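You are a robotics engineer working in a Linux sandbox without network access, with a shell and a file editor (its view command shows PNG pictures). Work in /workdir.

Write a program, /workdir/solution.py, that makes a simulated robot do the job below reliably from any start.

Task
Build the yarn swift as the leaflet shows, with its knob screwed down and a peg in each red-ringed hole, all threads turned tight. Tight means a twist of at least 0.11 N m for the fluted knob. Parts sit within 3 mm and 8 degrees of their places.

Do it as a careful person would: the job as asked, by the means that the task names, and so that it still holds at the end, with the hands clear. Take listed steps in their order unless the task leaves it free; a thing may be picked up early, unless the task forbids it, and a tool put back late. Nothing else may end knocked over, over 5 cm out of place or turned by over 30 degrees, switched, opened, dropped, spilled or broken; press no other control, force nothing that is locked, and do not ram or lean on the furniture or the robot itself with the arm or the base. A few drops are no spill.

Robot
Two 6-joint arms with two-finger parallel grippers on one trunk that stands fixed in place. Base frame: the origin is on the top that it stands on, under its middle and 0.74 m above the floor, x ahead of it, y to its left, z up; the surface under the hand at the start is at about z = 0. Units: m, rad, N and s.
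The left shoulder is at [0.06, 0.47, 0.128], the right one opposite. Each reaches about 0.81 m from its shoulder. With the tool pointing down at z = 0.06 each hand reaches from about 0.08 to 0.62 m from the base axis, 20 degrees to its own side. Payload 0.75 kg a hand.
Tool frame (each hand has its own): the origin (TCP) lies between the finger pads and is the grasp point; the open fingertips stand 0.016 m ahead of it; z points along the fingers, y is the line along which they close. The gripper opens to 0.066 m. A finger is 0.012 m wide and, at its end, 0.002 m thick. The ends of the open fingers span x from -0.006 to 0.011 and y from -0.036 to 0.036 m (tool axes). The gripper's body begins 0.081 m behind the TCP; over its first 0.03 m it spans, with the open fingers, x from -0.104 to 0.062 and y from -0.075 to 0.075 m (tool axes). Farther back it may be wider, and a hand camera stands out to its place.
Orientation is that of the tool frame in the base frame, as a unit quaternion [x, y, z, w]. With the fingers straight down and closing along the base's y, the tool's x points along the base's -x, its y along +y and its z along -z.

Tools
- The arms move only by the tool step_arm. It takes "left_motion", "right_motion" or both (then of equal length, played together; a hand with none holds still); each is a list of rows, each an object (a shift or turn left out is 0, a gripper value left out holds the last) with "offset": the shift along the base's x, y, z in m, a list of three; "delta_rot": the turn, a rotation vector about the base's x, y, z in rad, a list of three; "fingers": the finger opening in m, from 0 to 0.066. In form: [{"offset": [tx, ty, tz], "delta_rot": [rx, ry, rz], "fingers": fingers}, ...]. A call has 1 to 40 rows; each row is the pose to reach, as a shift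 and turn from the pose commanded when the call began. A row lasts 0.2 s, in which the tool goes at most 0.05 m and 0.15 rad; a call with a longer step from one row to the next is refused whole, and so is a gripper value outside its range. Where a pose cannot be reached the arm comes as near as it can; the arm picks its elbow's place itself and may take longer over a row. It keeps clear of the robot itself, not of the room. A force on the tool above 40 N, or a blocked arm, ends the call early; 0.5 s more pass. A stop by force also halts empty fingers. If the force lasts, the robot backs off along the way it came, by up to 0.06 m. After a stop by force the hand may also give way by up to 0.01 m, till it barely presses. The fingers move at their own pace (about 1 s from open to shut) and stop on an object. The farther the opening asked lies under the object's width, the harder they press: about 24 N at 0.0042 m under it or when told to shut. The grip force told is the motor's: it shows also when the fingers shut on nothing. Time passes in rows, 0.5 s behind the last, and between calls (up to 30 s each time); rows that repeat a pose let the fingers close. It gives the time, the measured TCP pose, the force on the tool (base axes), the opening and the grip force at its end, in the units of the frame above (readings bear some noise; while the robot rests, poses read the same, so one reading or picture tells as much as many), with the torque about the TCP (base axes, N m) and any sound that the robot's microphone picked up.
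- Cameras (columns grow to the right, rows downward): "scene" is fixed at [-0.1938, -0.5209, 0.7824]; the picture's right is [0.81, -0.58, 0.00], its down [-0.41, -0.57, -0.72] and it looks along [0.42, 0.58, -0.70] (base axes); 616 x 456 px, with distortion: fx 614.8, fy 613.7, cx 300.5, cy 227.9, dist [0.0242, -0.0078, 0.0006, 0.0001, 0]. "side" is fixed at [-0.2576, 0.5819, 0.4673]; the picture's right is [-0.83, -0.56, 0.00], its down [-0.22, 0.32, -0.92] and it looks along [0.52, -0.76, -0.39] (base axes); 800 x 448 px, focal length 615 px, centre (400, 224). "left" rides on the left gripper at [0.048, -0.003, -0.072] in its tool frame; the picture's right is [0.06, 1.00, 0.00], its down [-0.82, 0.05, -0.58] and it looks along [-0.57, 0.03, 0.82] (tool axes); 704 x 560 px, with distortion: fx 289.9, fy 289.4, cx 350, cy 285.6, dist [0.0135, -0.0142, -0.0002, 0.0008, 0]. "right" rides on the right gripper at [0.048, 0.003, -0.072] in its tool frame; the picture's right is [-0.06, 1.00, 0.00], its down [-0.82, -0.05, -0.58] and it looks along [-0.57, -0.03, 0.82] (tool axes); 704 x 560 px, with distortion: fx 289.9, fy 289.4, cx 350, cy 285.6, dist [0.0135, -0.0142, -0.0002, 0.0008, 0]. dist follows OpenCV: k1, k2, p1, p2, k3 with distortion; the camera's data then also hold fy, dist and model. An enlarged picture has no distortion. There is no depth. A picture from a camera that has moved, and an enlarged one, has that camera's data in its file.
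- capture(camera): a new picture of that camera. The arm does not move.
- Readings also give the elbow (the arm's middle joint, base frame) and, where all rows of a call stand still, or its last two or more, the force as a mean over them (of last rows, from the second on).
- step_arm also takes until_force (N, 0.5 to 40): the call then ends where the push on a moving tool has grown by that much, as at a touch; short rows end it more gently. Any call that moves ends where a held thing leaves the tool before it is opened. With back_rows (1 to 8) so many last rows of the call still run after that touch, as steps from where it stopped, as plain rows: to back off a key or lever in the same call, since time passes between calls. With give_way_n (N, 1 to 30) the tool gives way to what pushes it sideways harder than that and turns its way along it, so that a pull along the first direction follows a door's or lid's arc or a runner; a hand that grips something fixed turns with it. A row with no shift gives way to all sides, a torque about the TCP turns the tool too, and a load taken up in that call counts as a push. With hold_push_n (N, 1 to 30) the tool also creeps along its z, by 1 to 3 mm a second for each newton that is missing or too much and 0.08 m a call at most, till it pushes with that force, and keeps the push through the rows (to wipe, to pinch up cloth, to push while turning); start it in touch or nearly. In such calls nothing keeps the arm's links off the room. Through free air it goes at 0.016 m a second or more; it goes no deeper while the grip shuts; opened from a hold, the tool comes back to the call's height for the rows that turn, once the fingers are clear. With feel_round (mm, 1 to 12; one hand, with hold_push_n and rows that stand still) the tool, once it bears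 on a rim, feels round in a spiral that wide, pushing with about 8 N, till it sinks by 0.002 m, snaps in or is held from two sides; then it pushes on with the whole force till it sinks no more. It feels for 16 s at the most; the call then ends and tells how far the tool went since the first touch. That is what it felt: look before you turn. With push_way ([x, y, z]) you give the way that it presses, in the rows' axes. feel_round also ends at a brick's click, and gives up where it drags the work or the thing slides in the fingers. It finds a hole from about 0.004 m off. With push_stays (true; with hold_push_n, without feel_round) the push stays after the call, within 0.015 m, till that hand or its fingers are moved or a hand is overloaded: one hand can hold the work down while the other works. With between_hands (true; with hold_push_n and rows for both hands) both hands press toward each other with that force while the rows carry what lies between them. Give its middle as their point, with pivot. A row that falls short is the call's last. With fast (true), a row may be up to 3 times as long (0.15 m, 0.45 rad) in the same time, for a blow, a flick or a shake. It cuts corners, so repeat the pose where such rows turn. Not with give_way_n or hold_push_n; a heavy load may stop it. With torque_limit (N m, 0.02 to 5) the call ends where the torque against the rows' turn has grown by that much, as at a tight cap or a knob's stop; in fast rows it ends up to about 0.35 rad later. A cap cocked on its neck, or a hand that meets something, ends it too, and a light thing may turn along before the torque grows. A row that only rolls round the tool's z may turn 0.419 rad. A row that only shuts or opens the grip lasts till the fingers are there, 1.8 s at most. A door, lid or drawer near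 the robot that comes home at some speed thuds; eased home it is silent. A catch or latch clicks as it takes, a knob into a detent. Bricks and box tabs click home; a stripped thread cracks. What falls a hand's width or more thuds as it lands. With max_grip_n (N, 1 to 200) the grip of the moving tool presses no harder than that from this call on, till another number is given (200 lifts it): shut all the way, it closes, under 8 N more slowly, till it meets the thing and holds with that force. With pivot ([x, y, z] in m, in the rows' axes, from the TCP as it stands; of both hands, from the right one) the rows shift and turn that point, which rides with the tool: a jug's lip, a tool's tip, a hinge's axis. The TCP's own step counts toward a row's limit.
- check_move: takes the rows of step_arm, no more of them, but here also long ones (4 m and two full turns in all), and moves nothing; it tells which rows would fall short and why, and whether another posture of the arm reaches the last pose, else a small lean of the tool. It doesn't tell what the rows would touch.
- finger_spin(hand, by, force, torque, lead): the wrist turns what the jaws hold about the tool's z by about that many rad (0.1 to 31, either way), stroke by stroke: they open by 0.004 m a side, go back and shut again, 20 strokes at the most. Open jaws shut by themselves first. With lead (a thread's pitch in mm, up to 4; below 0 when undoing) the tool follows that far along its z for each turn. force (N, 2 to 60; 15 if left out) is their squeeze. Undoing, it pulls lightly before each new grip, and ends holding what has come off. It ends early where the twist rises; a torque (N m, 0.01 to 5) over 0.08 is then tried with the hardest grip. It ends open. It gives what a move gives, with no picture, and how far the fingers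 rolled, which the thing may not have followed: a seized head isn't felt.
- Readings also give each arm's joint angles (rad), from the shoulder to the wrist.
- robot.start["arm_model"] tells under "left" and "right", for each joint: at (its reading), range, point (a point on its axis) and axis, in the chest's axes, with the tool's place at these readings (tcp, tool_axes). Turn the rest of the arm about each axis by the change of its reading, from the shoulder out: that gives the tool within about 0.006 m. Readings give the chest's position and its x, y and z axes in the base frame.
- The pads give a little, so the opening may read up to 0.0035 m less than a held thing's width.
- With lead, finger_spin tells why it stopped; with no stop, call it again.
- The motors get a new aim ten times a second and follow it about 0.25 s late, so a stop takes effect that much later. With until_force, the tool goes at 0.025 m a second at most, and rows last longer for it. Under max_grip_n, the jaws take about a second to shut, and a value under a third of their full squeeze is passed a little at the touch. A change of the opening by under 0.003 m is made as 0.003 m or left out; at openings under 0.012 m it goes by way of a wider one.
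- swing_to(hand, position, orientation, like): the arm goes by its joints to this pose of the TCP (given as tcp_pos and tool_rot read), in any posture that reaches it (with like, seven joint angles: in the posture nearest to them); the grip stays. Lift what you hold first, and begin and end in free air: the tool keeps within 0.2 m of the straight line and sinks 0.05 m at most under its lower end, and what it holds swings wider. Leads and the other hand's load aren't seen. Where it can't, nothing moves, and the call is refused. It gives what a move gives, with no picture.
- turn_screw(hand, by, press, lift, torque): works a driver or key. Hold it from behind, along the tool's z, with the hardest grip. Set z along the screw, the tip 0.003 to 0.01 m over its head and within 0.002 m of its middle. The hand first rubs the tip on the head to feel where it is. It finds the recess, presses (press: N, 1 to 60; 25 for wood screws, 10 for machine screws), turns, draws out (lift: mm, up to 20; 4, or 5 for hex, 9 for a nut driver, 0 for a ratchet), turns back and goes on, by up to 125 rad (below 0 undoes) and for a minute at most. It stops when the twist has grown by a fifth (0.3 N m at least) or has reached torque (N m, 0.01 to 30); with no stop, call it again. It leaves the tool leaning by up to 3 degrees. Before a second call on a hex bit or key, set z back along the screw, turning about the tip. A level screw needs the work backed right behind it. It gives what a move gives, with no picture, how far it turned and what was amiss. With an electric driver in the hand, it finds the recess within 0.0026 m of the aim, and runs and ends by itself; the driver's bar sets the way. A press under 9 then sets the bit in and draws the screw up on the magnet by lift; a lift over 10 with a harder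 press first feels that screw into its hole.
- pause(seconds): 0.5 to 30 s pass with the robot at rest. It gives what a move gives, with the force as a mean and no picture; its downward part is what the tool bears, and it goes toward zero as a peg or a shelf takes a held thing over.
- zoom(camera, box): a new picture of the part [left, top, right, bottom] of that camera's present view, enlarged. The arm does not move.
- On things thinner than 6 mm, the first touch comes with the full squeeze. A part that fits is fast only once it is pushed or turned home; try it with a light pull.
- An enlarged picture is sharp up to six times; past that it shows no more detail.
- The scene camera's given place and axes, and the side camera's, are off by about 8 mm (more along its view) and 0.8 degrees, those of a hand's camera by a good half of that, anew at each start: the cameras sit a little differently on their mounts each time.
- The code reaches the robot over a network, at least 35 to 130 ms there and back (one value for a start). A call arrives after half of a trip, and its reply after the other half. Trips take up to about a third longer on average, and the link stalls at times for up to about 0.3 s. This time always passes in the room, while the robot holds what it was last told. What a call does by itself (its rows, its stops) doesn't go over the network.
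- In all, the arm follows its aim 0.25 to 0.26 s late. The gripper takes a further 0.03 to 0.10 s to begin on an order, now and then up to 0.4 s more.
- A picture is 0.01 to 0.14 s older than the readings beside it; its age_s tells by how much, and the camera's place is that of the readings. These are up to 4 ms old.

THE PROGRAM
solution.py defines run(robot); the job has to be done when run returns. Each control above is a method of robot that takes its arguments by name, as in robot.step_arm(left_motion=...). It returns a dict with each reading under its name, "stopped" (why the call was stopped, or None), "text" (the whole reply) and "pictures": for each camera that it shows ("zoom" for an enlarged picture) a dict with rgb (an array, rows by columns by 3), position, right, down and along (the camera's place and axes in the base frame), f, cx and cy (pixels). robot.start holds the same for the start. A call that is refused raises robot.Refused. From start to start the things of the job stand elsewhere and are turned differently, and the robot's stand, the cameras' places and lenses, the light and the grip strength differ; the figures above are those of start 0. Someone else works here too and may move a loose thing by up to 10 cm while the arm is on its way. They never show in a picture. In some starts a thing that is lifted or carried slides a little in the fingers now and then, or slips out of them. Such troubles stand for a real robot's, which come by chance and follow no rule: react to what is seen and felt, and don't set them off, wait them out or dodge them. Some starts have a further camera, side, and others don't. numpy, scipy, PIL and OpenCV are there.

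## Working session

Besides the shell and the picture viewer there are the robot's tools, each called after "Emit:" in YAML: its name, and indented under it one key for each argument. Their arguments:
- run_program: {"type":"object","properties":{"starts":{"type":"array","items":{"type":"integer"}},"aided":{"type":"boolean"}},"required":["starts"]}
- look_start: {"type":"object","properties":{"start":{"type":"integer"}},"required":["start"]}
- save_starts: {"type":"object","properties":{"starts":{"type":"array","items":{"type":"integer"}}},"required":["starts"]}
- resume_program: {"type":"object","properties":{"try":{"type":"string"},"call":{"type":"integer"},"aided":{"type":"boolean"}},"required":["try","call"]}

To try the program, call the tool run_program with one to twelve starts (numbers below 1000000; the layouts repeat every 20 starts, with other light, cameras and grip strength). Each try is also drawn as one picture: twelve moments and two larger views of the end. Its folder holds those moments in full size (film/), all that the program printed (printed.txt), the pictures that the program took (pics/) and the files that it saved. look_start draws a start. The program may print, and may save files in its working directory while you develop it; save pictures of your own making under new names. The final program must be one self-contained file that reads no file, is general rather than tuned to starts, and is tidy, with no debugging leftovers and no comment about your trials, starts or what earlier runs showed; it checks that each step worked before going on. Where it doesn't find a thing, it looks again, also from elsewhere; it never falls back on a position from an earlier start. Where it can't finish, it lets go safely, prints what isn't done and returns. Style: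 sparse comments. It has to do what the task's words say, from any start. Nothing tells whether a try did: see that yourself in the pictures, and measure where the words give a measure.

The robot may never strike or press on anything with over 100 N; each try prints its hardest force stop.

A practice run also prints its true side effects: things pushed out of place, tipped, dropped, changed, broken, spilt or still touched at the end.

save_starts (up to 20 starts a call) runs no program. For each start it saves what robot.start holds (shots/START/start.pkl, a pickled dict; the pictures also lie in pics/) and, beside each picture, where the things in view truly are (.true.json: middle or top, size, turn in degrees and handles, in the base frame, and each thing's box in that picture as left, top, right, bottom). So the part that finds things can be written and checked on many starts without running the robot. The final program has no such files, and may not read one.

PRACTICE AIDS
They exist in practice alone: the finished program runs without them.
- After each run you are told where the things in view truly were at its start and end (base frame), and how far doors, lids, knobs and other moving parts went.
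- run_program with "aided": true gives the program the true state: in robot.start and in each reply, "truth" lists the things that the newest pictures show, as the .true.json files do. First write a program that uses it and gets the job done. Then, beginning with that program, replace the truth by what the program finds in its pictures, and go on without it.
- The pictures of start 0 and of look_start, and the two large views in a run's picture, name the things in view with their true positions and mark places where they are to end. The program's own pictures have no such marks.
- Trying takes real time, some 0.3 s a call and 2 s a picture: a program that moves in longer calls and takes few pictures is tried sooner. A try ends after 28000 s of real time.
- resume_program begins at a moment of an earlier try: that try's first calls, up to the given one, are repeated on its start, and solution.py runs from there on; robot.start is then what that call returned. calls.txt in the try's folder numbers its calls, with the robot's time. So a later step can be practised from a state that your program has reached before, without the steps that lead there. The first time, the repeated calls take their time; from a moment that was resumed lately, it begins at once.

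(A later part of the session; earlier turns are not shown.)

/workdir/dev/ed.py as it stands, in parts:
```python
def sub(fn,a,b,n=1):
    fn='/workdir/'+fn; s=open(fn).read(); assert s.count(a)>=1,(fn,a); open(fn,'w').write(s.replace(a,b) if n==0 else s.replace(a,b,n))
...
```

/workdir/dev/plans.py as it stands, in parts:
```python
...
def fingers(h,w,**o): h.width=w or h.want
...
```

```bash
cd /workdir; cat src/j_job.py dev/harness.py dev/plans.py
```

```text
from i_find import *

# ---------------------------------------------------------------- the job

PITCH, STROKE = 1.25 * MM, 2.6
YAWS = np.arange(12) * 15 * DEG


class Builder(Finder):
    def __init__(self, robot):
        super().__init__(robot)
        self.drawn, self.tight, self.idle_twists = False, False, []

    def turn_cross(self, angle, hand, poses):
        bench = self.bench
        self.note('turn', angle)
        bar = min(self.bench.mounted, key=lambda bar: abs(apply(inv(bar.T) @ poses[0], TIP)[1]))
        self.straddle(hand, bar, inv(bar.T) @ poses[0], 44 * MM)
        hand.set_fingers(bar.width + 4 * MM)
        start = hand.aimed
        hand.follow([bench.spin(angle * s) @ start for s in np.r_[np.linspace(0, 1, len(poses)), [1] * 4]])
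        bench.put(bench.brown, bench.spin(angle) @ bench.brown.T)
        hand.set_fingers(44 * MM)
        self.withdraw(hand)
        self.confirm(hand, bench.brown)

    def turn_till(self, rate, enough):
        """Turns the cross as little as it takes for rate() to fall under enough, or else to its lowest."""
        bench, best = self.bench, (rate(), None)
        for angle in [side * k * 15 * DEG for k in range(1, 7) for side in (1, -1)] * bool(bench.mounted):
            if best[0] < enough:
                break
            with bench.supposing(bench.brown, bench.spin(angle) @ bench.brown.T):
                rating = rate() + 0.2 * enough
            if rating < best[0]:
                _, hand, poses = self.planner.turning(bench.mounted, angle)
                best = (rating, (angle, hand, poses)) if hand else best
        if best[1]:
            self.turn_cross(*best[1])

    def make_room(self):
        """Draws the base aside by its spindle, by no more than 4 cm, if the cross would not fit where it stands."""
        bench, base, planner = self.bench, self.bench.base, self.planner
        room = lambda: max(planner.room(*(bench.on_spindle(BAR_SEAT, yaw + k * math.pi / 2) for k in (0, 1))) for yaw in YAWS[:6])
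        if self.drawn or room() > 10 * MM:
            return
        ways = []
        for shift in lattice((-40, -40, 0), (40, 40, 0), 10):
            with bench.supposing(base, shifted(base.T, shift)):
                rim = apply(base.T, HULLS[BASE] + EZ * 6 * MM)
                on_felt = np.all(np.abs(apply(inv(bench.board.T), rim)[:, :2]) < BOARD_REACH + 10 * MM)
                if norm(shift) < 41 * MM and on_felt and clearance(rim, bench.obstacles(base)) > 6 * MM:
                    ways.append((min(room(), 30 * MM) - norm(shift) / 4, shift))
        gain, shift = max(ways, key=lambda way: way[0], default=(-math.inf, None))
        plan = planner.transfer(base, [(lambda: shifted(base.T, shift), 0)], 40 * MM) if gain > room() else NO_PLAN
        if plan.hand:
            hand = plan.hand
            self.note('draw', (shift / MM).round())
            self.straddle(hand, base, inv(base.T) @ plan.start @ plan.grip, planner.opening(base))
            hand.set_fingers(0.0)
            self.drawn, start = True, hand.pose
            hand.go(shifted(hand.aimed, shift), 4 * MM)
            bench.put(base, shifted(base.T, gap(hand.pose, start)[:3] * [1, 1, 0]))
            hand.go(hand.pose)
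            hand.set_fingers(planner.opening(base))
            self.withdraw(hand)
            self.confirm(hand, base)

    def fetch(self, thing, goals, mouth, upright=False):
        """Brings the part to a little over its mate, if need be by way of a handier spot."""
        planner, height = self.planner, mouth + 12 * MM
        if not thing.hand:
            if self.bench.mounted and thing.T[2, 3] < 40 * MM:
                self.turn_till(lambda: 30 * MM / max(planner.headroom(thing, self.bench.mounted), MM), 2.0)
            transfer = lambda: planner.transfer(thing, goals, height + 5 * MM, upright)
            if transfer().cost > 12:
                self.turn_till(lambda: transfer().cost, 12)
            if transfer().cost > 18:
                cost, plan, spot = planner.relay(thing, goals, height + 5 * MM, upright)
                if cost < transfer().cost:
                    self.take(thing, plan)
                    self.put_down(plan.hand, [spot])
            if transfer().cost == math.inf:
                raise Trouble(f'the {thing.name} is out of reach')
            self.take(thing, transfer())
        if planner.landing(thing.hand, thing, inv(thing.hand.grip), goals, height + 5 * MM)[0] == math.inf:
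            self.put_down(thing.hand)
            raise Trouble(f'the {thing.name} has to be taken differently')
        return thing.hand, self.carry(thing.hand, goals, height)

    def height_of(self, hand, thing, goal):
        """Looks how high over its place a part has come to rest."""
        thing.T = shifted(goal(), EZ * np.clip(thing.T[2, 3] - goal()[2, 3], 0, 0.03) / 2)
        if not self.bench.look(hand, thing, spread((0.3, 0.3, 7), (2, 2, 2 * thing.is_bar)))[thing].found:
            thing.on, thing.lost = None, True
            raise Trouble(f'the {thing.name} is not where it was left')
        self.note('rests', thing.T[:3, 3] - goal()[:3, 3])
        return thing.T[2, 3] - goal()[2, 3]

    def leave(self, hand, goal, mate):
        """Lets the part slide home between loose fingers, shaking it if it hangs, and checks that it has."""
        thing = hand.held
        self.let_go(hand, 4 * MM)
        thing.on = mate
        for reach in (4, 4, 6, 6):
            if self.height_of(hand, thing, goal) < 2.5 * MM:
                break
            T = hand.aimed
            hand.follow([shifted(T, T[:3, 1] * reach * MM * s) for s in (0.5, 1, 1, 0, -1, -1, -0.5, 0, 0)])
        hand.set_fingers(thing.width + (22 if thing.shape is PEG else 12) * MM)
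        self.withdraw(hand)
        if self.height_of(hand, thing, goal) > 2.5 * MM:
            thing.on = None
            raise Trouble(f'the {thing.name} has not gone home')

    def fit_washer(self):
        base, mouth = self.bench.base, SPINDLE_TOP - HUB_TOP
        if not self.bench.washer.hand:
            self.make_room()
        hand, goal = self.fetch(self.bench.washer, [(lambda: self.bench.on_spindle(HUB_TOP), 0)], mouth)
        self.confirm(hand, base)
        self.enter(hand, goal, mouth, base)
        self.lower(hand, goal, MM)
        self.leave(hand, goal, base)

    def fit_brown(self):
        bench, mouth = self.bench, SPINDLE_TOP - BAR_SEAT
        goals = []
        for yaw in YAWS:
            with bench.supposing(bench.brown, self.bench.on_spindle(BAR_SEAT, yaw)):
                crossed = [(lambda: self.bench.on_spindle(BAR_SEAT, yaw + math.pi / 2), 0)]
                covered = [self.planner.headroom(part, [bench.brown]) < 16 * MM for part in (bench.pale, bench.knob)]
                cost = 12 if covered[0] else min(self.planner.transfer(bench.pale, crossed, 40 * MM).cost, 12)
            goals.append((lambda yaw=yaw: self.bench.on_spindle(BAR_SEAT, yaw), cost + 4 * covered[1] + self.planner.cramping(crossed[0][0]())))
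        hand, goal = self.fetch(bench.brown, goals, mouth)
        self.confirm(hand, bench.base)
        self.enter(hand, goal, mouth, bench.base)
        self.lower(hand, goal, mouth - 12 * MM)
        self.leave(hand, goal, bench.base)

    def fit_pale(self):
        bench, mouth = self.bench, SPINDLE_TOP - BAR_SEAT - BAR_HEIGHT / 2
        crossed = lambda: self.bench.on_spindle(BAR_SEAT, yaw_of(bench.brown.T) + math.pi / 2)
        hand, goal = self.fetch(bench.pale, [(crossed, 0)], mouth)
        self.confirm(hand, bench.base)
        self.confirm(hand, bench.brown)
        self.enter(hand, goal, mouth, bench.base)
        self.lower(hand, goal, mouth - 12 * MM)
        self.leave(hand, goal, bench.brown)

    def fit_knob(self):
        bench, mouth = self.bench, SPINDLE_TOP - KNOB_SEAT
        hand, goal = self.fetch(bench.knob, [(lambda: self.bench.on_spindle(KNOB_SEAT), 0)], mouth, upright=True)
        self.confirm(hand, bench.base)
        self.note('grip', (hand.grip[:2, 3] / MM).round(1), round(tilt_of(hand.grip @ pose(R=DOWN)) / DEG))
        if norm(hand.grip[:2, 3]) > 2.5 * MM or tilt_of(hand.grip @ pose(R=DOWN)) > 5 * DEG:
            self.put_down(hand)
            raise Trouble('the knob sits askew in the fingers')
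        self.enter(hand, goal, mouth, bench.base)
        self.stroke(hand, False)
        self.confirm(hand, bench.base)
        if self.miss(hand, goal())[2] > mouth - 2 * MM:
            raise Trouble('the knob has not caught the thread')
        self.let_go(hand, 11 * MM)
        bench.knob.on = bench.base
        self.screw_down(hand)

    def stroke(self, hand, near):
        """Turns the gripped knob as far as the wrist goes; tells whether it has met resistance."""
        angle = STROKE - hand.rolled
        try:
            hand.roll(angle, PITCH * angle / (2 * math.pi), 0.07 if near else 0.13, torque_limit=0.1 if near else 0.25)
        except Trouble as stop:
            if 'torque' not in str(stop):
                raise
            return True
        if not near:
            self.idle_twists.append(hand.twist)
        return hand.twist > np.median(self.idle_twists or [0.08]) + 0.05

    def snug(self, hand):
        """Turns on by small steps until the twist, less the wrist's friction, is well over what is asked."""
        idle, firm, twist = np.median(self.idle_twists or [0.08]), 0, 0.1
        while hand.rolled < 2.9:
            hand.roll(0.025 if twist > 0.05 else 0.07)
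            twist = hand.twist - idle
            firm += twist > 0.12
            self.note('twist', twist)
            if twist > 0.21 and firm > 1 or twist > 0.3 or firm > 16:
                return True
        return False

    def screw_down(self, hand=None):
        knob, seat = self.bench.knob, lambda: self.bench.on_spindle(KNOB_SEAT)
        if hand is None:
            plan = self.planner.transfer(knob, [(lambda: knob.T, 0)], 10 * MM, upright=True)
            if plan.hand is None:
                raise Trouble('the knob is out of reach')
            hand = plan.hand
            self.straddle(hand, knob, inv(knob.T) @ plan.start @ plan.grip, knob.width + 14 * MM)
        for _ in range(16):
            hand.go(shifted(hand.aimed, EZ * 5 * MM))
            hand.roll(-STROKE - hand.rolled)
            knob.T = shifted(seat(), EZ * (knob.T[2, 3] - seat()[2, 3] - 0.5 * MM))
            if not self.bench.look(hand, knob, spread((0.3, 0.3, 2), (1, 1, 0)))[knob].found:
                self.confirm(hand, knob)
            height = knob.T[2, 3] - seat()[2, 3]
            self.note('knob', height)
            upright = rot_between(hand.pose[:3, 2], -EZ) @ hand.pose[:3, :3]
            self.settle(hand, pose(seat()[:3, 3] + EZ * (height + 22 * MM), upright), np.zeros(3), 0.6 * MM)
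            hand.set_fingers(0.0)
            near = height < 4.4 * MM
            self.tight = self.stroke(hand, near) and near and self.snug(hand)
            hand.set_fingers(knob.width + 11 * MM)
            if self.tight:
                return self.withdraw(hand)
        raise Trouble('the knob does not tighten')

    def fit_peg(self):
        bench = self.bench
        pegs = [peg for peg in bench.pegs if peg.hand] or [peg for peg in bench.pegs if not peg.on]
        holes = [(bar, end) for bar in self.bench.mounted for end in (-RING_AT, RING_AT)
                 if not any(peg.on and norm(gap(peg.T, self.bench.hole(bar, end))[:2]) < 0.02 for peg in bench.pegs)]
        goals = [(lambda hole=hole: self.bench.hole(*hole), 0) for hole in holes]
        peg = pegs[0]
        if not peg.hand:
            costs = np.array([[min(self.planner.transfer(peg, [goal], 30 * MM).cost, 20) for goal in goals] for peg in pegs])
            order = min(permutations(range(len(pegs))), key=lambda order: costs[range(len(pegs)), order].sum())
            hardest = np.argmax([cost if cost < 20 else -1 for cost in costs[range(len(pegs)), order]])
            peg, goals = pegs[hardest], [goals[order[hardest]]]
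        hand, goal = self.fetch(peg, goals, STUB)
        bar = min(holes, key=lambda hole: norm(self.bench.hole(*hole)[:3, 3] - goal()[:3, 3]))[0]
        self.confirm(hand, bar)
        self.enter(hand, goal, STUB, bar)
        if self.lower(hand, goal, 0.0) > 6 * MM:
            raise Trouble('the peg does not go in')
        self.leave(hand, goal, bar)

    def remaining(self):
        """The steps still to do, in the leaflet's order, each with its words."""
        bench = self.bench
        steps = [(bench.washer.on, self.fit_washer, 'washer on the spindle'),
                 (bench.brown.on, self.fit_brown, 'brown bar on the washer'),
                 (bench.pale.on, self.fit_pale, 'pale bar across the brown one'),
                 (bench.knob.on, self.fit_knob, 'knob on the thread'),
                 (self.tight, self.screw_down, 'knob turned tight')]
        steps += [(peg.on, self.fit_peg, 'a peg in a red-ringed hole') for peg in bench.pegs]
        return [(step, words) for done, step, words in steps if not done]

    def recover(self):
        """After a trouble: notes what has left the fingers, and gets the hands clear."""
        reply = self.robot.pause(seconds=1.0)
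        for hand in self.bench.hands:
            hand.read(reply)
            if hand.held and not hand.grips:
                hand.held.T, hand.held.lost = hand.pose @ hand.grip, True
                hand.held.hand = hand.held = None
            if hand.pose[2, 3] < 0.18:
                if not hand.held:
                    hand.set_fingers(min(max(hand.width + 8 * MM, 30 * MM), OPEN))
                self.withdraw(hand)

    def clear_away(self):
        """Puts down what is still held, and draws both hands back."""
        for hand in self.bench.hands:
            try:
                if hand.held:
                    try:
                        self.put_down(hand)
                    except Trouble:
                        self.set_down_here(hand)
                self.park(hand)
            except (Trouble, self.robot.Refused) as trouble:
                print(f'The {hand.name} hand stays where it is: {trouble}')

    def build(self):
        troubles = []
        while troubles.count(len(self.remaining())) < 8 and len(troubles) < 40:
            try:
                if troubles:
                    self.recover()
                self.locate()
                while self.remaining():
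                    self.remaining()[0][0]()
                break
            except (Trouble, self.robot.Refused) as trouble:
                print(f'Starting over from here: {trouble}')
                troubles.append(len(self.remaining()))
        if self.bench.board.known:
            self.clear_away()
        for _, words in self.remaining():
            print(f'Not done: {words}')


def run(robot):
    Builder(robot).build()
from util import *
from logrobot import Log
import j_job as J, traceback
from j_job import *
NAMES={'swift base':'base','thick bearing washer':'washer','brown swift arm':'brown','pale swift arm':'pale','fluted knob':'knob','green felt board':'board'}
def truth_world(b,things,only=None):
    for t in things:
        n=NAMES.get(t['name'])
        if n and (only is None or getattr(b,n) in only):
            th=getattr(b,n); c=np.array(t['centre']); yaw=t['yaw']*DEG
            if n=='board': T=flat_pose([c[0],c[1],0],wrap(yaw+90*DEG,math.pi))
            else: T=flat_pose([c[0],c[1],c[2]-th.height/2],yaw*th.is_bar)
            if th.is_bar and t['tilt']:
                R=T[:3,:3]@rot(EX*t['tilt']*DEG*np.sign(T[0,1])); T=pose(c-R[:,2]*0.008,R)
            b.put(th,T); th.lost=False
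    if only is None:
        if b.board.T is None:
            c=np.array([t['centre'] for t in things if t['name']=='skein peg']); m=c.mean(0); d=c[c[:,1]>m[1]].mean(0)-m
            b.board.T=flat_pose([m[0]+0.01,m[1],0],math.atan2(d[1],d[0])-math.pi/2); b.board.lost=False
        for p,h in zip(b.pegs,HOLDERS): p.T=b.board.T@pose(h); p.lost=False
def tr(r,*names):
    return [(t['name'].split()[-2][:4],(np.array(t['centre'])*1000).round().astype(int).tolist(),round(t['yaw']),t['tilt']) for t in r.get('truth',[]) if any(n in t['name'] for n in names)]
def aided_locate(self):
    b=self.bench; robot=self.robot
    if b.board.lost:
        for h in b.hands: h.swing(self.parked(h))
        pic=Picture(robot.capture(camera='scene')['pictures']['scene'])
        truth_world(b,robot.start['truth'])
        uv=pic.project(apply(b.board.T,[(x,y,z) for x in(-.24,.2) for y in(-.38,.38) for z in (0,.05)]))
        lo=np.clip(uv.min(0),0,[pic.width,pic.height]); hi=np.clip(uv.max(0),0,[pic.width,pic.height])
        robot.zoom(camera='scene',box=[int(v) for v in (*lo,*hi)])
        if 'side' in robot.start['pictures']: robot.capture(camera='side')
        for h in b.hands:
            for T in self.viewpoints(h): self.travel(h,T); b.look(h)
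    lost=[t for t in b.things if t.lost]
    if lost:
        for h in b.hands: self.park(h)
        r=robot.capture(camera='scene'); truth_world(b,r['truth'],lost)
        print('relocated',[t.name for t in lost],tr(r,*[t.name.split()[0] for t in lost]))
        if any(t.lost for t in lost): raise SystemExit
COUNT=[0]; LINE=[]
def flush():
    if LINE: print(' '.join(LINE)); LINE.clear()
def note(self,kind,*a):
    if kind=='take':
        flush(); t,p=a; LINE.append('%s %s c%.0f t%.0f @%d:'%(t.name.split()[0],p.hand.name[0],p.cost,tilt_of(p.grip@pose(R=DOWN))/DEG,len(self.robot.L)-1))
    elif kind=='sink': LINE.append('%.0f'%(a[0][2]/MM))
    elif kind=='rests': LINE.append('r%.0f'%(a[0][2]/MM))
    elif kind=='knob': LINE.append('k%.1f'%(a[0]/MM))
    elif kind=='twist': LINE.append('~%.0f'%(a[0]*100))
    elif kind=='seek':
        if a[1]>0.3 and (len(self.robot.L)>20 or a[1]<0.6): LINE.append('{%s %s%.2f %s}'%(a[0].name[:3],a[3].name[0] if a[3] else 'F',a[1],(a[2][:3,3]/MM).round().astype(int).tolist()))
    elif kind=='turn': LINE.append('TURN%.0f'%(a[0]/DEG))
    else: LINE.append(kind+' '+' '.join(map(str,a)))
def watch():
    old=Bench.look; f=open('looks.txt','w')
    def look(self,hand,focus=None,*a,**k):
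        before=hand.pose; g0=hand.grip if hand.held else None
        items=old(self,hand,focus,*a,**k); COUNT[0]+=1
        Image.fromarray(drawfit(self.fit)).save('look%03d.jpg'%COUNT[0],quality=85)
        g=gap(hand.pose,before)
        if g0 is not None and hand.held:
            s=gap(hand.grip,g0)
            if norm(s[:3])>2.5*MM or norm(s[3:5])>4*DEG: LINE.append('<slid %s %s L%d>'%((s[:3]/MM).round().astype(int).tolist(),(s[3:]/DEG).round().astype(int).tolist(),COUNT[0]))
        print('look%d @%d %s d=%.1fmm %.1fdeg'%(COUNT[0],len(self.robot.L)-1,hand.name[0],norm(g[:3])*1e3,norm(g[3:])/DEG),' '.join('%s%s:%.2f/%d'%('*'*(t is focus)+'^'*bool(t.hand),t.name[:3],i.support,i.shown) for t,i in items.items() if i.shown>15 or t.hand or t is focus),file=f,flush=True)
        return items
    Bench.look=look; Worker.note=note
    J.print=lambda *a: LINE.append('!['+' '.join(map(str,a)).replace('Starting over from here: ','')[:110]+' L%d]'%COUNT[0])
class P(pickle.Pickler):
    def persistent_id(s,o):
        if isinstance(o,Log): return 'robot'
        if isinstance(o,Shape):
            for n,v in vars(J).items():
                if v is o: return n
def checkpoint(B,name):
    keep=B.bench.fit,B.bench.picture; B.bench.fit=B.bench.picture=None
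    with open(name+'.ck','wb') as f: P(f).dump(B)
    B.bench.fit,B.bench.picture=keep
def restore(robot,fn):
    class U(pickle.Unpickler):
        def persistent_load(s,n): return robot if n=='robot' else getattr(J,n)
    return U(open(fn,'rb')).load()
def checkpoints():
    for n in 'fit_washer fit_brown fit_pale fit_knob fit_peg recover'.split():
        def wrap_(f):
            def g(self,*a):
                checkpoint(self,'c%d'%(len(self.robot.L)-1)); return f(self,*a)
            return g
        setattr(Builder,n,wrap_(getattr(Builder,n)))
def drop(name,share,nth=0):
    old=Hand.follow; seen=[]
    def follow(h,poses,**o):
        if h.held and h.held.name.startswith(name) and len(poses)>9 and norm(gap(poses[0],poses[-1])[:2])>0.04:
            seen.append(1)
            if len(seen)==nth+1:
                old(h,poses[:max(1,int(len(poses)*share))],**o); LINE.append('DROP z%.0f'%((h.pose@h.grip)[2,3]/MM))
                h.set_fingers(h.width+8*MM); h.set_fingers(0.); raise Trouble('slipped')
        old(h,poses,**o)
    Hand.follow=follow
def mislead(name,d):
    old=Worker.take; seen=[]
    def take(s,t,plan):
        if t.name.startswith(name) and not seen:
            seen.append(1); t.T=shifted(t.T,d); plan=plan._replace(start=shifted(plan.start,d)); LINE.append('MISLED')
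        old(s,t,plan)
    Worker.take=take
def main(robot,aided=False,ck=None,only=None):
    robot=Log(robot); watch(); checkpoints()
    if aided: Finder.locate=aided_locate
    try:
        B=restore(robot,ck) if ck else Builder(robot)
        if only: only(B)
        else: B.build()
    except SystemExit: pass
    finally: flush(); robot.save()
    print('left:',len(B.remaining()),'calls',len(robot.L))
np.set_printoptions(precision=1,suppress=True,linewidth=200)
"""Dry run of the planner on all layouts."""
from harness import *
import time
class Fake:
    Refused=KeyError
    def __init__(s,n): s.start=pickle.load(open(f'/workdir/shots/{n}/start.pkl','rb')); s.L=[]
class Done(Exception): pass
class Dry(Builder):
    def move(s,h,T,**o):
        r=s.planner.route(h,T,o.get('fingers',0)); h.q=h.aim=h.solve(T); h.reading=T
        if h.held: h.held.T=T@h.grip
        if 'fingers' in o: h.width=o['fingers']
    def park(s,h):
        if norm(h.reading[:3,3]-s.parked(h)[:3,3])>0.03: s.move(h,s.parked(h))
    def confirm(s,h,t): return 0
    def settle(s,*a): pass
    def enter(s,*a): pass
    def lower(s,h,goal,z): h.go(goal()@inv(h.grip)); return 0
    def height_of(s,h,t,goal): t.T=goal(); return 0
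    def stroke(s,h,n): s.lower(h,lambda:flat_pose(s.bench.on_spindle(KNOB_SEAT)[:3,3],yaw_of(h.held.T)),0)
    def screw_down(s,h): s.tight=True; s.withdraw(h)
def follow(h,poses,**o):
    q=[h.solve(T) for T in poses]
    if any(x is None for x in q): raise Trouble('out of reach (follow)')
    h.q=h.aim=q[-1]; h.reading=poses[-1]
    if h.held: h.held.T=h.pose@h.grip
def fingers(h,w,**o): h.width=w or h.want
Hand.follow=follow; Hand.set_fingers=fingers; Bench.look=lambda *a:None; Hand.grips=True
def nt(s,kind,*a):
    if kind=='take': t,p=a; p.hand.want=t.width; LINE.append('| %s %s c%.0f t%.0f'%(t.name[:3],p.hand.name[0],p.cost,tilt_of(p.grip@pose(R=DOWN))/DEG))
    if kind=='turn': LINE.append('TURN%.0f'%(a[0]/DEG))
Worker.note=nt
def invent(B,n):
    b=B.bench; r=np.random.default_rng(n); U=r.uniform
    b.board.T=flat_pose([U(.25,.365),U(-.06,.1),0],U(-3,3)*DEG); b.board.lost=False
    for p,h in zip(b.pegs,HOLDERS): p.T=b.board.T@pose(h); p.lost=False
    for th,(x,y),(dx,dy),dyaw in ((b.base,(-10,0),(70,90),0),(b.pale,(115,0),(60,220),20),(b.brown,(-135,0),(60,300),22),(b.washer,(30,150),(110,110),0),(b.knob,(40,-160),(110,100),0)):
        for k in range(3000):
            w=(r.random()<.55) or k>0 or not (th.is_bar or th is b.base); wild=w and r.random()<.12 and th is not b.base
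            X,Y,yaw=(U(-200,150),U(-330,330),U(-90,90)) if wild else (x+w*U(-dx,dx),y+w*U(-dy,dy),90+w*U(-dyaw,dyaw))
            T=b.board.T@flat_pose((X*MM,Y*MM,0),yaw*DEG); pts=apply(T,HULLS[th.shape]*(1.4 if th is b.base else 1))
            if pts[:,0].min()<0.03 or clearance(np.vstack([pts+EZ*.015,pts+EZ*.03]),b.obstacles())<0.008: continue
            T=B.resting(th,T)
            if tilt_of(T)>3*DEG and not th.is_bar or tilt_of(T)>12*DEG or T[2,3]>0.012: continue
            th.T,th.lost=T,False; break
        else: raise SystemExit('no room')
    LINE.append(' '.join('%s%s'%(t.name[:3],[*(t.T[:2,3]*1e3).round().astype(int).tolist()]+[round(yaw_of(t.T)/DEG)]*t.is_bar) for t in b.things[:6]).replace(', ',','))
for n in (map(int,sys.argv[1:]) if sys.argv[1:] else range(20)) if __name__=='__main__' else []:
    t0=time.time(); B=Dry(Fake(n%20)); b=B.bench
    th={}
    for f in glob.glob(f'/workdir/shots/{n%20}/pics/*.true.json'):
        for t in json.load(open(f))['things']: th[t['name']+str(t['centre'])]=t
    LINE.append(str(n)); invent(B,n) if n>=100 else truth_world(b,th.values())
    for h in b.hands: h.reading=B.parked(h); h.q=h.aim=h.solve(h.reading)
    try:
        while B.remaining(): B.remaining()[0][0]()
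        for h in b.hands: B.park(h)
    except Trouble as e: LINE.append('!!'+str(e))
    LINE.append('y%.0f (%.0fs)'%(yaw_of(b.brown.T)/DEG,time.time()-t0)); flush()
```

```bash
cd /workdir/dev; (time python plans.py 4 16 19 0 2>&1 | tail -20); cat util.py logrobot.py ed.py
```

```text
Traceback (most recent call last):
  File "/workdir/dev/plans.py", line 56, in <module>
    while B.remaining(): B.remaining()[0][0]()
                         ~~~~~~~~~~~~~~~~~~~^^
  File "/workdir/src/j_job.py", line 119, in fit_washer
    self.make_room()
    ~~~~~~~~~~~~~~^^
  File "/workdir/src/j_job.py", line 60, in make_room
    hand.set_fingers(0.0)
    ~~~~~~~~~~~~~~~~^^^^^
  File "/workdir/dev/plans.py", line 27, in fingers
    def fingers(h,w,**o): h.width=w or h.want
                                       ^^^^^^
AttributeError: 'Hand' object has no attribute 'want'
import sys,json,pickle,glob,os; sys.path[:0]=['/workdir/src','/workdir/dev']
from d_fit import *
from PIL import Image
from scipy.optimize import least_squares
np.set_printoptions(precision=4,suppress=True,linewidth=200)
def load(fn):
    d=json.load(open(fn[:-4]+'.json')); d['rgb']=np.array(Image.open(fn).convert('RGB')); return Picture(d)
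def visible(pic,items,k,px=6):
    sh,T=items[k]
    eye=apply(inv(T),pic.pose[:3,3])
    P,Tn,cv=sh.edges(eye,px*norm(eye)/pic.f[0])
    W=apply(T,P); uv=pic.project(W); ok=pic.inside(uv)
    for s2,T2 in items:
        I=inv(T2); ok[ok]&=~s2.hides(apply(I,W[ok]),apply(I,pic.pose[:3,3]))
    return P[ok],Tn[ok],cv[ok]
def draw(pic,items,scale=1,px=6):
    im=cv2.resize(pic.rgb,None,fx=scale,fy=scale,interpolation=cv2.INTER_CUBIC)
    for k in range(len(items)):
        P,_,_=visible(pic,items,k,px)
        for u in pic.project(apply(items[k][1],P)):
            cv2.circle(im,tuple(int(round(16*((x+0.5)*scale-0.5))) for x in u),12,(0,255,255),-1,cv2.LINE_AA,4)
    return im
def save(fn,ims,cols=2,scale=1):
    ims=[cv2.resize(i,None,fx=scale,fy=scale,interpolation=cv2.INTER_AREA) if scale!=1 else i for i in ims]
    h=max(i.shape[0] for i in ims);w=max(i.shape[1] for i in ims)
    W=np.zeros((h*((len(ims)+cols-1)//cols),w*cols,3),np.uint8)
    for k,i in enumerate(ims): W[k//cols*h:k//cols*h+i.shape[0],k%cols*w:k%cols*w+i.shape[1]]=i
    Image.fromarray(W).save(fn)
def rd(r,h): return pose(r[h+'_tcp_pos'],Rotation.from_quat(r[h+'_tool_rot']).as_matrix())
def runpics(run):
    """[(log index, Picture, last readings)]"""
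    L=pickle.load(open(run+'/log.pkl','rb'))
    fs=[f for f in sorted(glob.glob(run+'/pics/*.png'),key=lambda f:int(os.path.basename(f).split('_')[0])) if not os.path.basename(f).startswith('000')]
    out=[];last=L[0][2]
    for i,(name,k,r) in enumerate(L):
        if 'left_tcp_pos' in r: last=r
        if i and r['pictures']: out.append((i,fs[len(out)],k,last))
    return out
def mount(h):
    s=1 if h=='left' else -1
    u,_,vt=np.linalg.svd(np.array([[0.06*s,1,0],[-0.82,0.05*s,-0.58],[-0.57,0.03*s,0.82]]).T)
    return pose([0.048,-0.003*s,-0.072],u@vt)

def drawfit(fit,k=0,scale=1,px=6):
    pic=fit.pictures[k]
    im=cv2.resize(pic.rgb,None,fx=scale,fy=scale,interpolation=cv2.INTER_CUBIC)
    uv,n,own,J=fit.samples(pic,px)
    for u in uv: cv2.circle(im,tuple(int(round(16*((x+0.5)*scale-0.5))) for x in u),12,(0,255,255),-1,cv2.LINE_AA,4)
    return im
def world0():
    it=[(BASE,flat_pose([0.25,0,0.009])),(WASHER,flat_pose([0.2471,0.1041,0.009])),(BROWN,flat_pose([0.135,0,0.009],-90*DEG)),
        (PALE,flat_pose([0.3602,-0.0423,0.009],93*DEG+0.0045)),(KNOB,flat_pose([0.2847,-0.1565,0.009])),(BOARD,flat_pose([0.26,0,0]))]
    return it+[(PEG,flat_pose(np.array([0.26,0,0])+h)) for h in HOLDERS]
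MOUNT=pickle.load(open('/workdir/dev/mount.pkl','rb')) if os.path.exists('/workdir/dev/mount.pkl') else None
def truemount(start,h):
    d=pickle.load(open(f'/workdir/shots/{start}/start.pkl','rb')); pic=Picture(d['pictures'][h]); pic.pose=MOUNT[h]
    return Fit([pic],[Item(fingers_shape(d[h+'_gripper_width']),np.eye(4))],spread(4,0.35)).search().refine().camera
import pickle,time
class Log:
    def __init__(s,robot):
        s.robot=robot; s.Refused=robot.Refused; s.start=robot.start; s.L=[]; s.add('start',{},robot.start)
    def add(s,name,k,r):
        d={a:b for a,b in r.items() if a!='pictures'}
        d['pictures']={c:{a:b for a,b in p.items() if a!='rgb'} for c,p in r['pictures'].items()}
        s.L.append((name,k,d))
    def __getattr__(s,name):
        def f(**k):
            r=getattr(s.robot,name)(**k); s.add(name,k,r); return r
        return f
    def save(s): pickle.dump(s.L,open('log.pkl','wb'))
def sub(fn,a,b,n=1):
    fn='/workdir/'+fn; s=open(fn).read(); assert s.count(a)>=1,(fn,a); open(fn,'w').write(s.replace(a,b) if n==0 else s.replace(a,b,n))
def cut(fn,start,end,new):
    fn='/workdir/'+fn; s=open(fn).read(); a=s.index(start); b=s.index(end,a) if end else len(s); open(fn,'w').write(s[:a]+new+s[b:])
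real	0m1.012s
user	0m1.261s
sys	0m0.108s
```

View /workdir/start0/pics/000_scene.png

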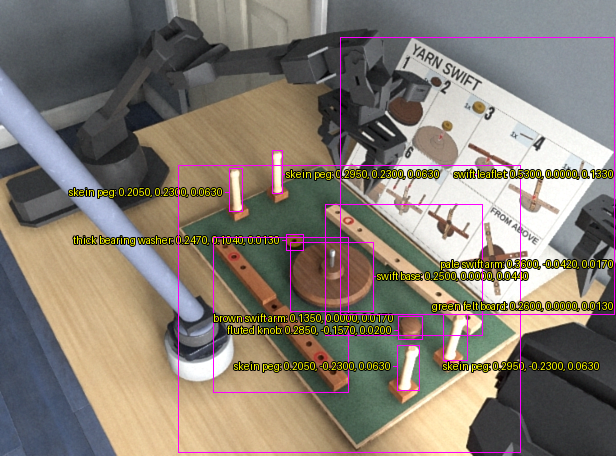

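```bash
cd /workdir/dev; python - <<'E'
from ed import *
sub('dev/plans.py',"def fingers(h,w,**o): h.width=w or h.want","def fingers(h,w,**o): h.width=w or getattr(h,'want',0.008)")
sub('dev/plans.py',"    if kind=='turn': LINE","    if kind=='draw': LINE.append('DRAW%s'%a[0])\n    if kind=='turn': LINE")
E
(timeout 500 python plans.py 4 16 19 0 1 2 3 5 6 7 > /tmp/p1.txt 2>&1 &  timeout 500 python plans.py 8 9 10 11 12 13 14 15 17 18 > /tmp/p2.txt 2>&1; wait); cat /tmp/p1.txt /tmp/p2.txt
```

```text
4 DRAW[-40.   0.   0.] | was l c4 t0 | bro r c4 t0 | bro r c13 t20 | pal l c1 t10 | kno r c1 t20 | kno l c3 t0 | peg r c0 t10 | peg l c0 t0 | peg r c0 t0 | peg l c0 t0 y15 (42s)
16 DRAW[-20.  20.   0.] | was l c4 t10 | bro r c4 t0 | pal l c2 t10 | kno r c6 t0 | peg l c1 t10 | peg r c0 t10 | peg r c0 t0 | peg l c0 t0 y45 (27s)
19 | was l c4 t0 | bro r c2 t0 | pal l c2 t10 | kno r c4 t0 | peg r c1 t20 | peg l c0 t0 | peg r c0 t0 | peg l c0 t0 y75 (25s)
0 | was l c4 t0 | bro r c4 t0 | pal r c2 t10 | kno r c4 t0 | peg r c0 t10 | peg l c0 t0 | peg r c0 t0 | peg l c0 t0 y75 (31s)
1 | was l c6 t10 | bro l c3 t0 | pal l c2 t10 | kno r c2 t10 | kno l c5 t0 | peg l c1 t20 | peg r c1 t10 | peg r c0 t0 | peg l c0 t0 y-90 (28s)
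2 | was l c6 t20 | bro r c4 t10 | pal l c2 t20 | kno r c6 t0 | peg r c1 t30 | peg r c0 t0 | peg l c0 t0 | peg l c0 t0 y75 (24s)
3 | was l c6 t10 | bro l c4 t0 | pal l c1 t10 | kno r c3 t20 | kno l c4 t0 | peg r c3 t40 | peg l c0 t0 | peg l c0 t0 | peg r c0 t0 y-105 (27s)
5 | was l c5 t10 | bro l c3 t0 | pal l c2 t10 | kno r c2 t10 | kno l c4 t0 | peg l c1 t30 | peg r c1 t20 | peg r c0 t0 | peg l c0 t0 y-105 (26s)
6 | was l c5 t10 | bro l c3 t0 | pal l c1 t10 | kno r c1 t0 | kno l c4 t0 | peg l c1 t20 | peg r c0 t10 | peg l c0 t0 | peg r c0 t0 y-90 (27s)
7 | was l c4 t0 | bro l c7 t10 | pal r c5 t10 TURN30 | kno r c1 t0 | kno l c3 t0 | peg r c1 t30 | peg l c0 t0 | peg r c0 t0 | peg l c0 t0 y60 (27s)
8 | was l c7 t0 | bro l c6 t0 | pal l c2 t10 TURN30 | kno r c7 t0 | peg l c0 t0 | peg l c0 t0 | peg r c0 t0 | peg r c0 t0 y-60 (30s)
9 | was l c4 t0 | bro l c2 t0 | pal l c2 t10 | kno r c1 t0 | kno l c5 t0 | peg l c1 t20 | peg r c1 t10 | peg r c0 t0 | peg l c0 t0 y-90 (27s)
10 | was l c5 t10 | bro r c4 t0 | pal r c2 t10 | kno r c6 t0 | peg r c0 t10 | peg l c0 t0 | peg r c0 t0 | peg l c0 t0 y75 (20s)
11 | was l c5 t20 | bro l c4 t10 | pal r c2 t10 | kno r c3 t0 | peg r c1 t30 | peg l c1 t20 | peg l c0 t0 | peg r c0 t0 y-75 (20s)
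12 | was l c4 t0 | bro l c7 t0 | pal l c5 t20 | kno r c2 t10 | kno l c4 t0 | peg r c1 t30 | peg l c1 t30 | peg r c0 t10 | peg l c0 t0 y-105 (31s)
13 | was l c5 t10 | bro r c8 t10 | pal l c2 t20 TURN-15 | kno r c5 t0 | peg r c1 t20 | peg l c0 t10 | peg l c0 t0 | peg r c0 t0 y60 (25s)
14 | was l c5 t10 | bro l c3 t0 | pal l c2 t20 | kno r c1 t0 | kno l c3 t0 | peg l c1 t30 | peg r c1 t20 | peg r c0 t0 | peg l c0 t0 y-105 (24s)
15 | was l c4 t0 | bro l c3 t0 | pal l c2 t10 | kno r c3 t10 | kno l c3 t0 | peg r c2 t30 | peg r c1 t20 | peg l c0 t10 | peg l c0 t0 y-90 (28s)
17 | was l c4 t0 | bro l c7 t0 | pal l c2 t10 TURN30 | kno r c1 t20 | kno l c5 t0 | peg r c0 t10 | peg l c0 t0 | peg r c0 t0 | peg l c0 t0 y-60 (31s)
18 | was l c5 t10 | bro l c2 t0 | pal l c2 t10 | kno r c1 t10 | kno l c7 t0 | peg l c1 t20 | peg r c0 t10 | peg l c0 t0 | peg r c0 t0 y-90 (32s)
```

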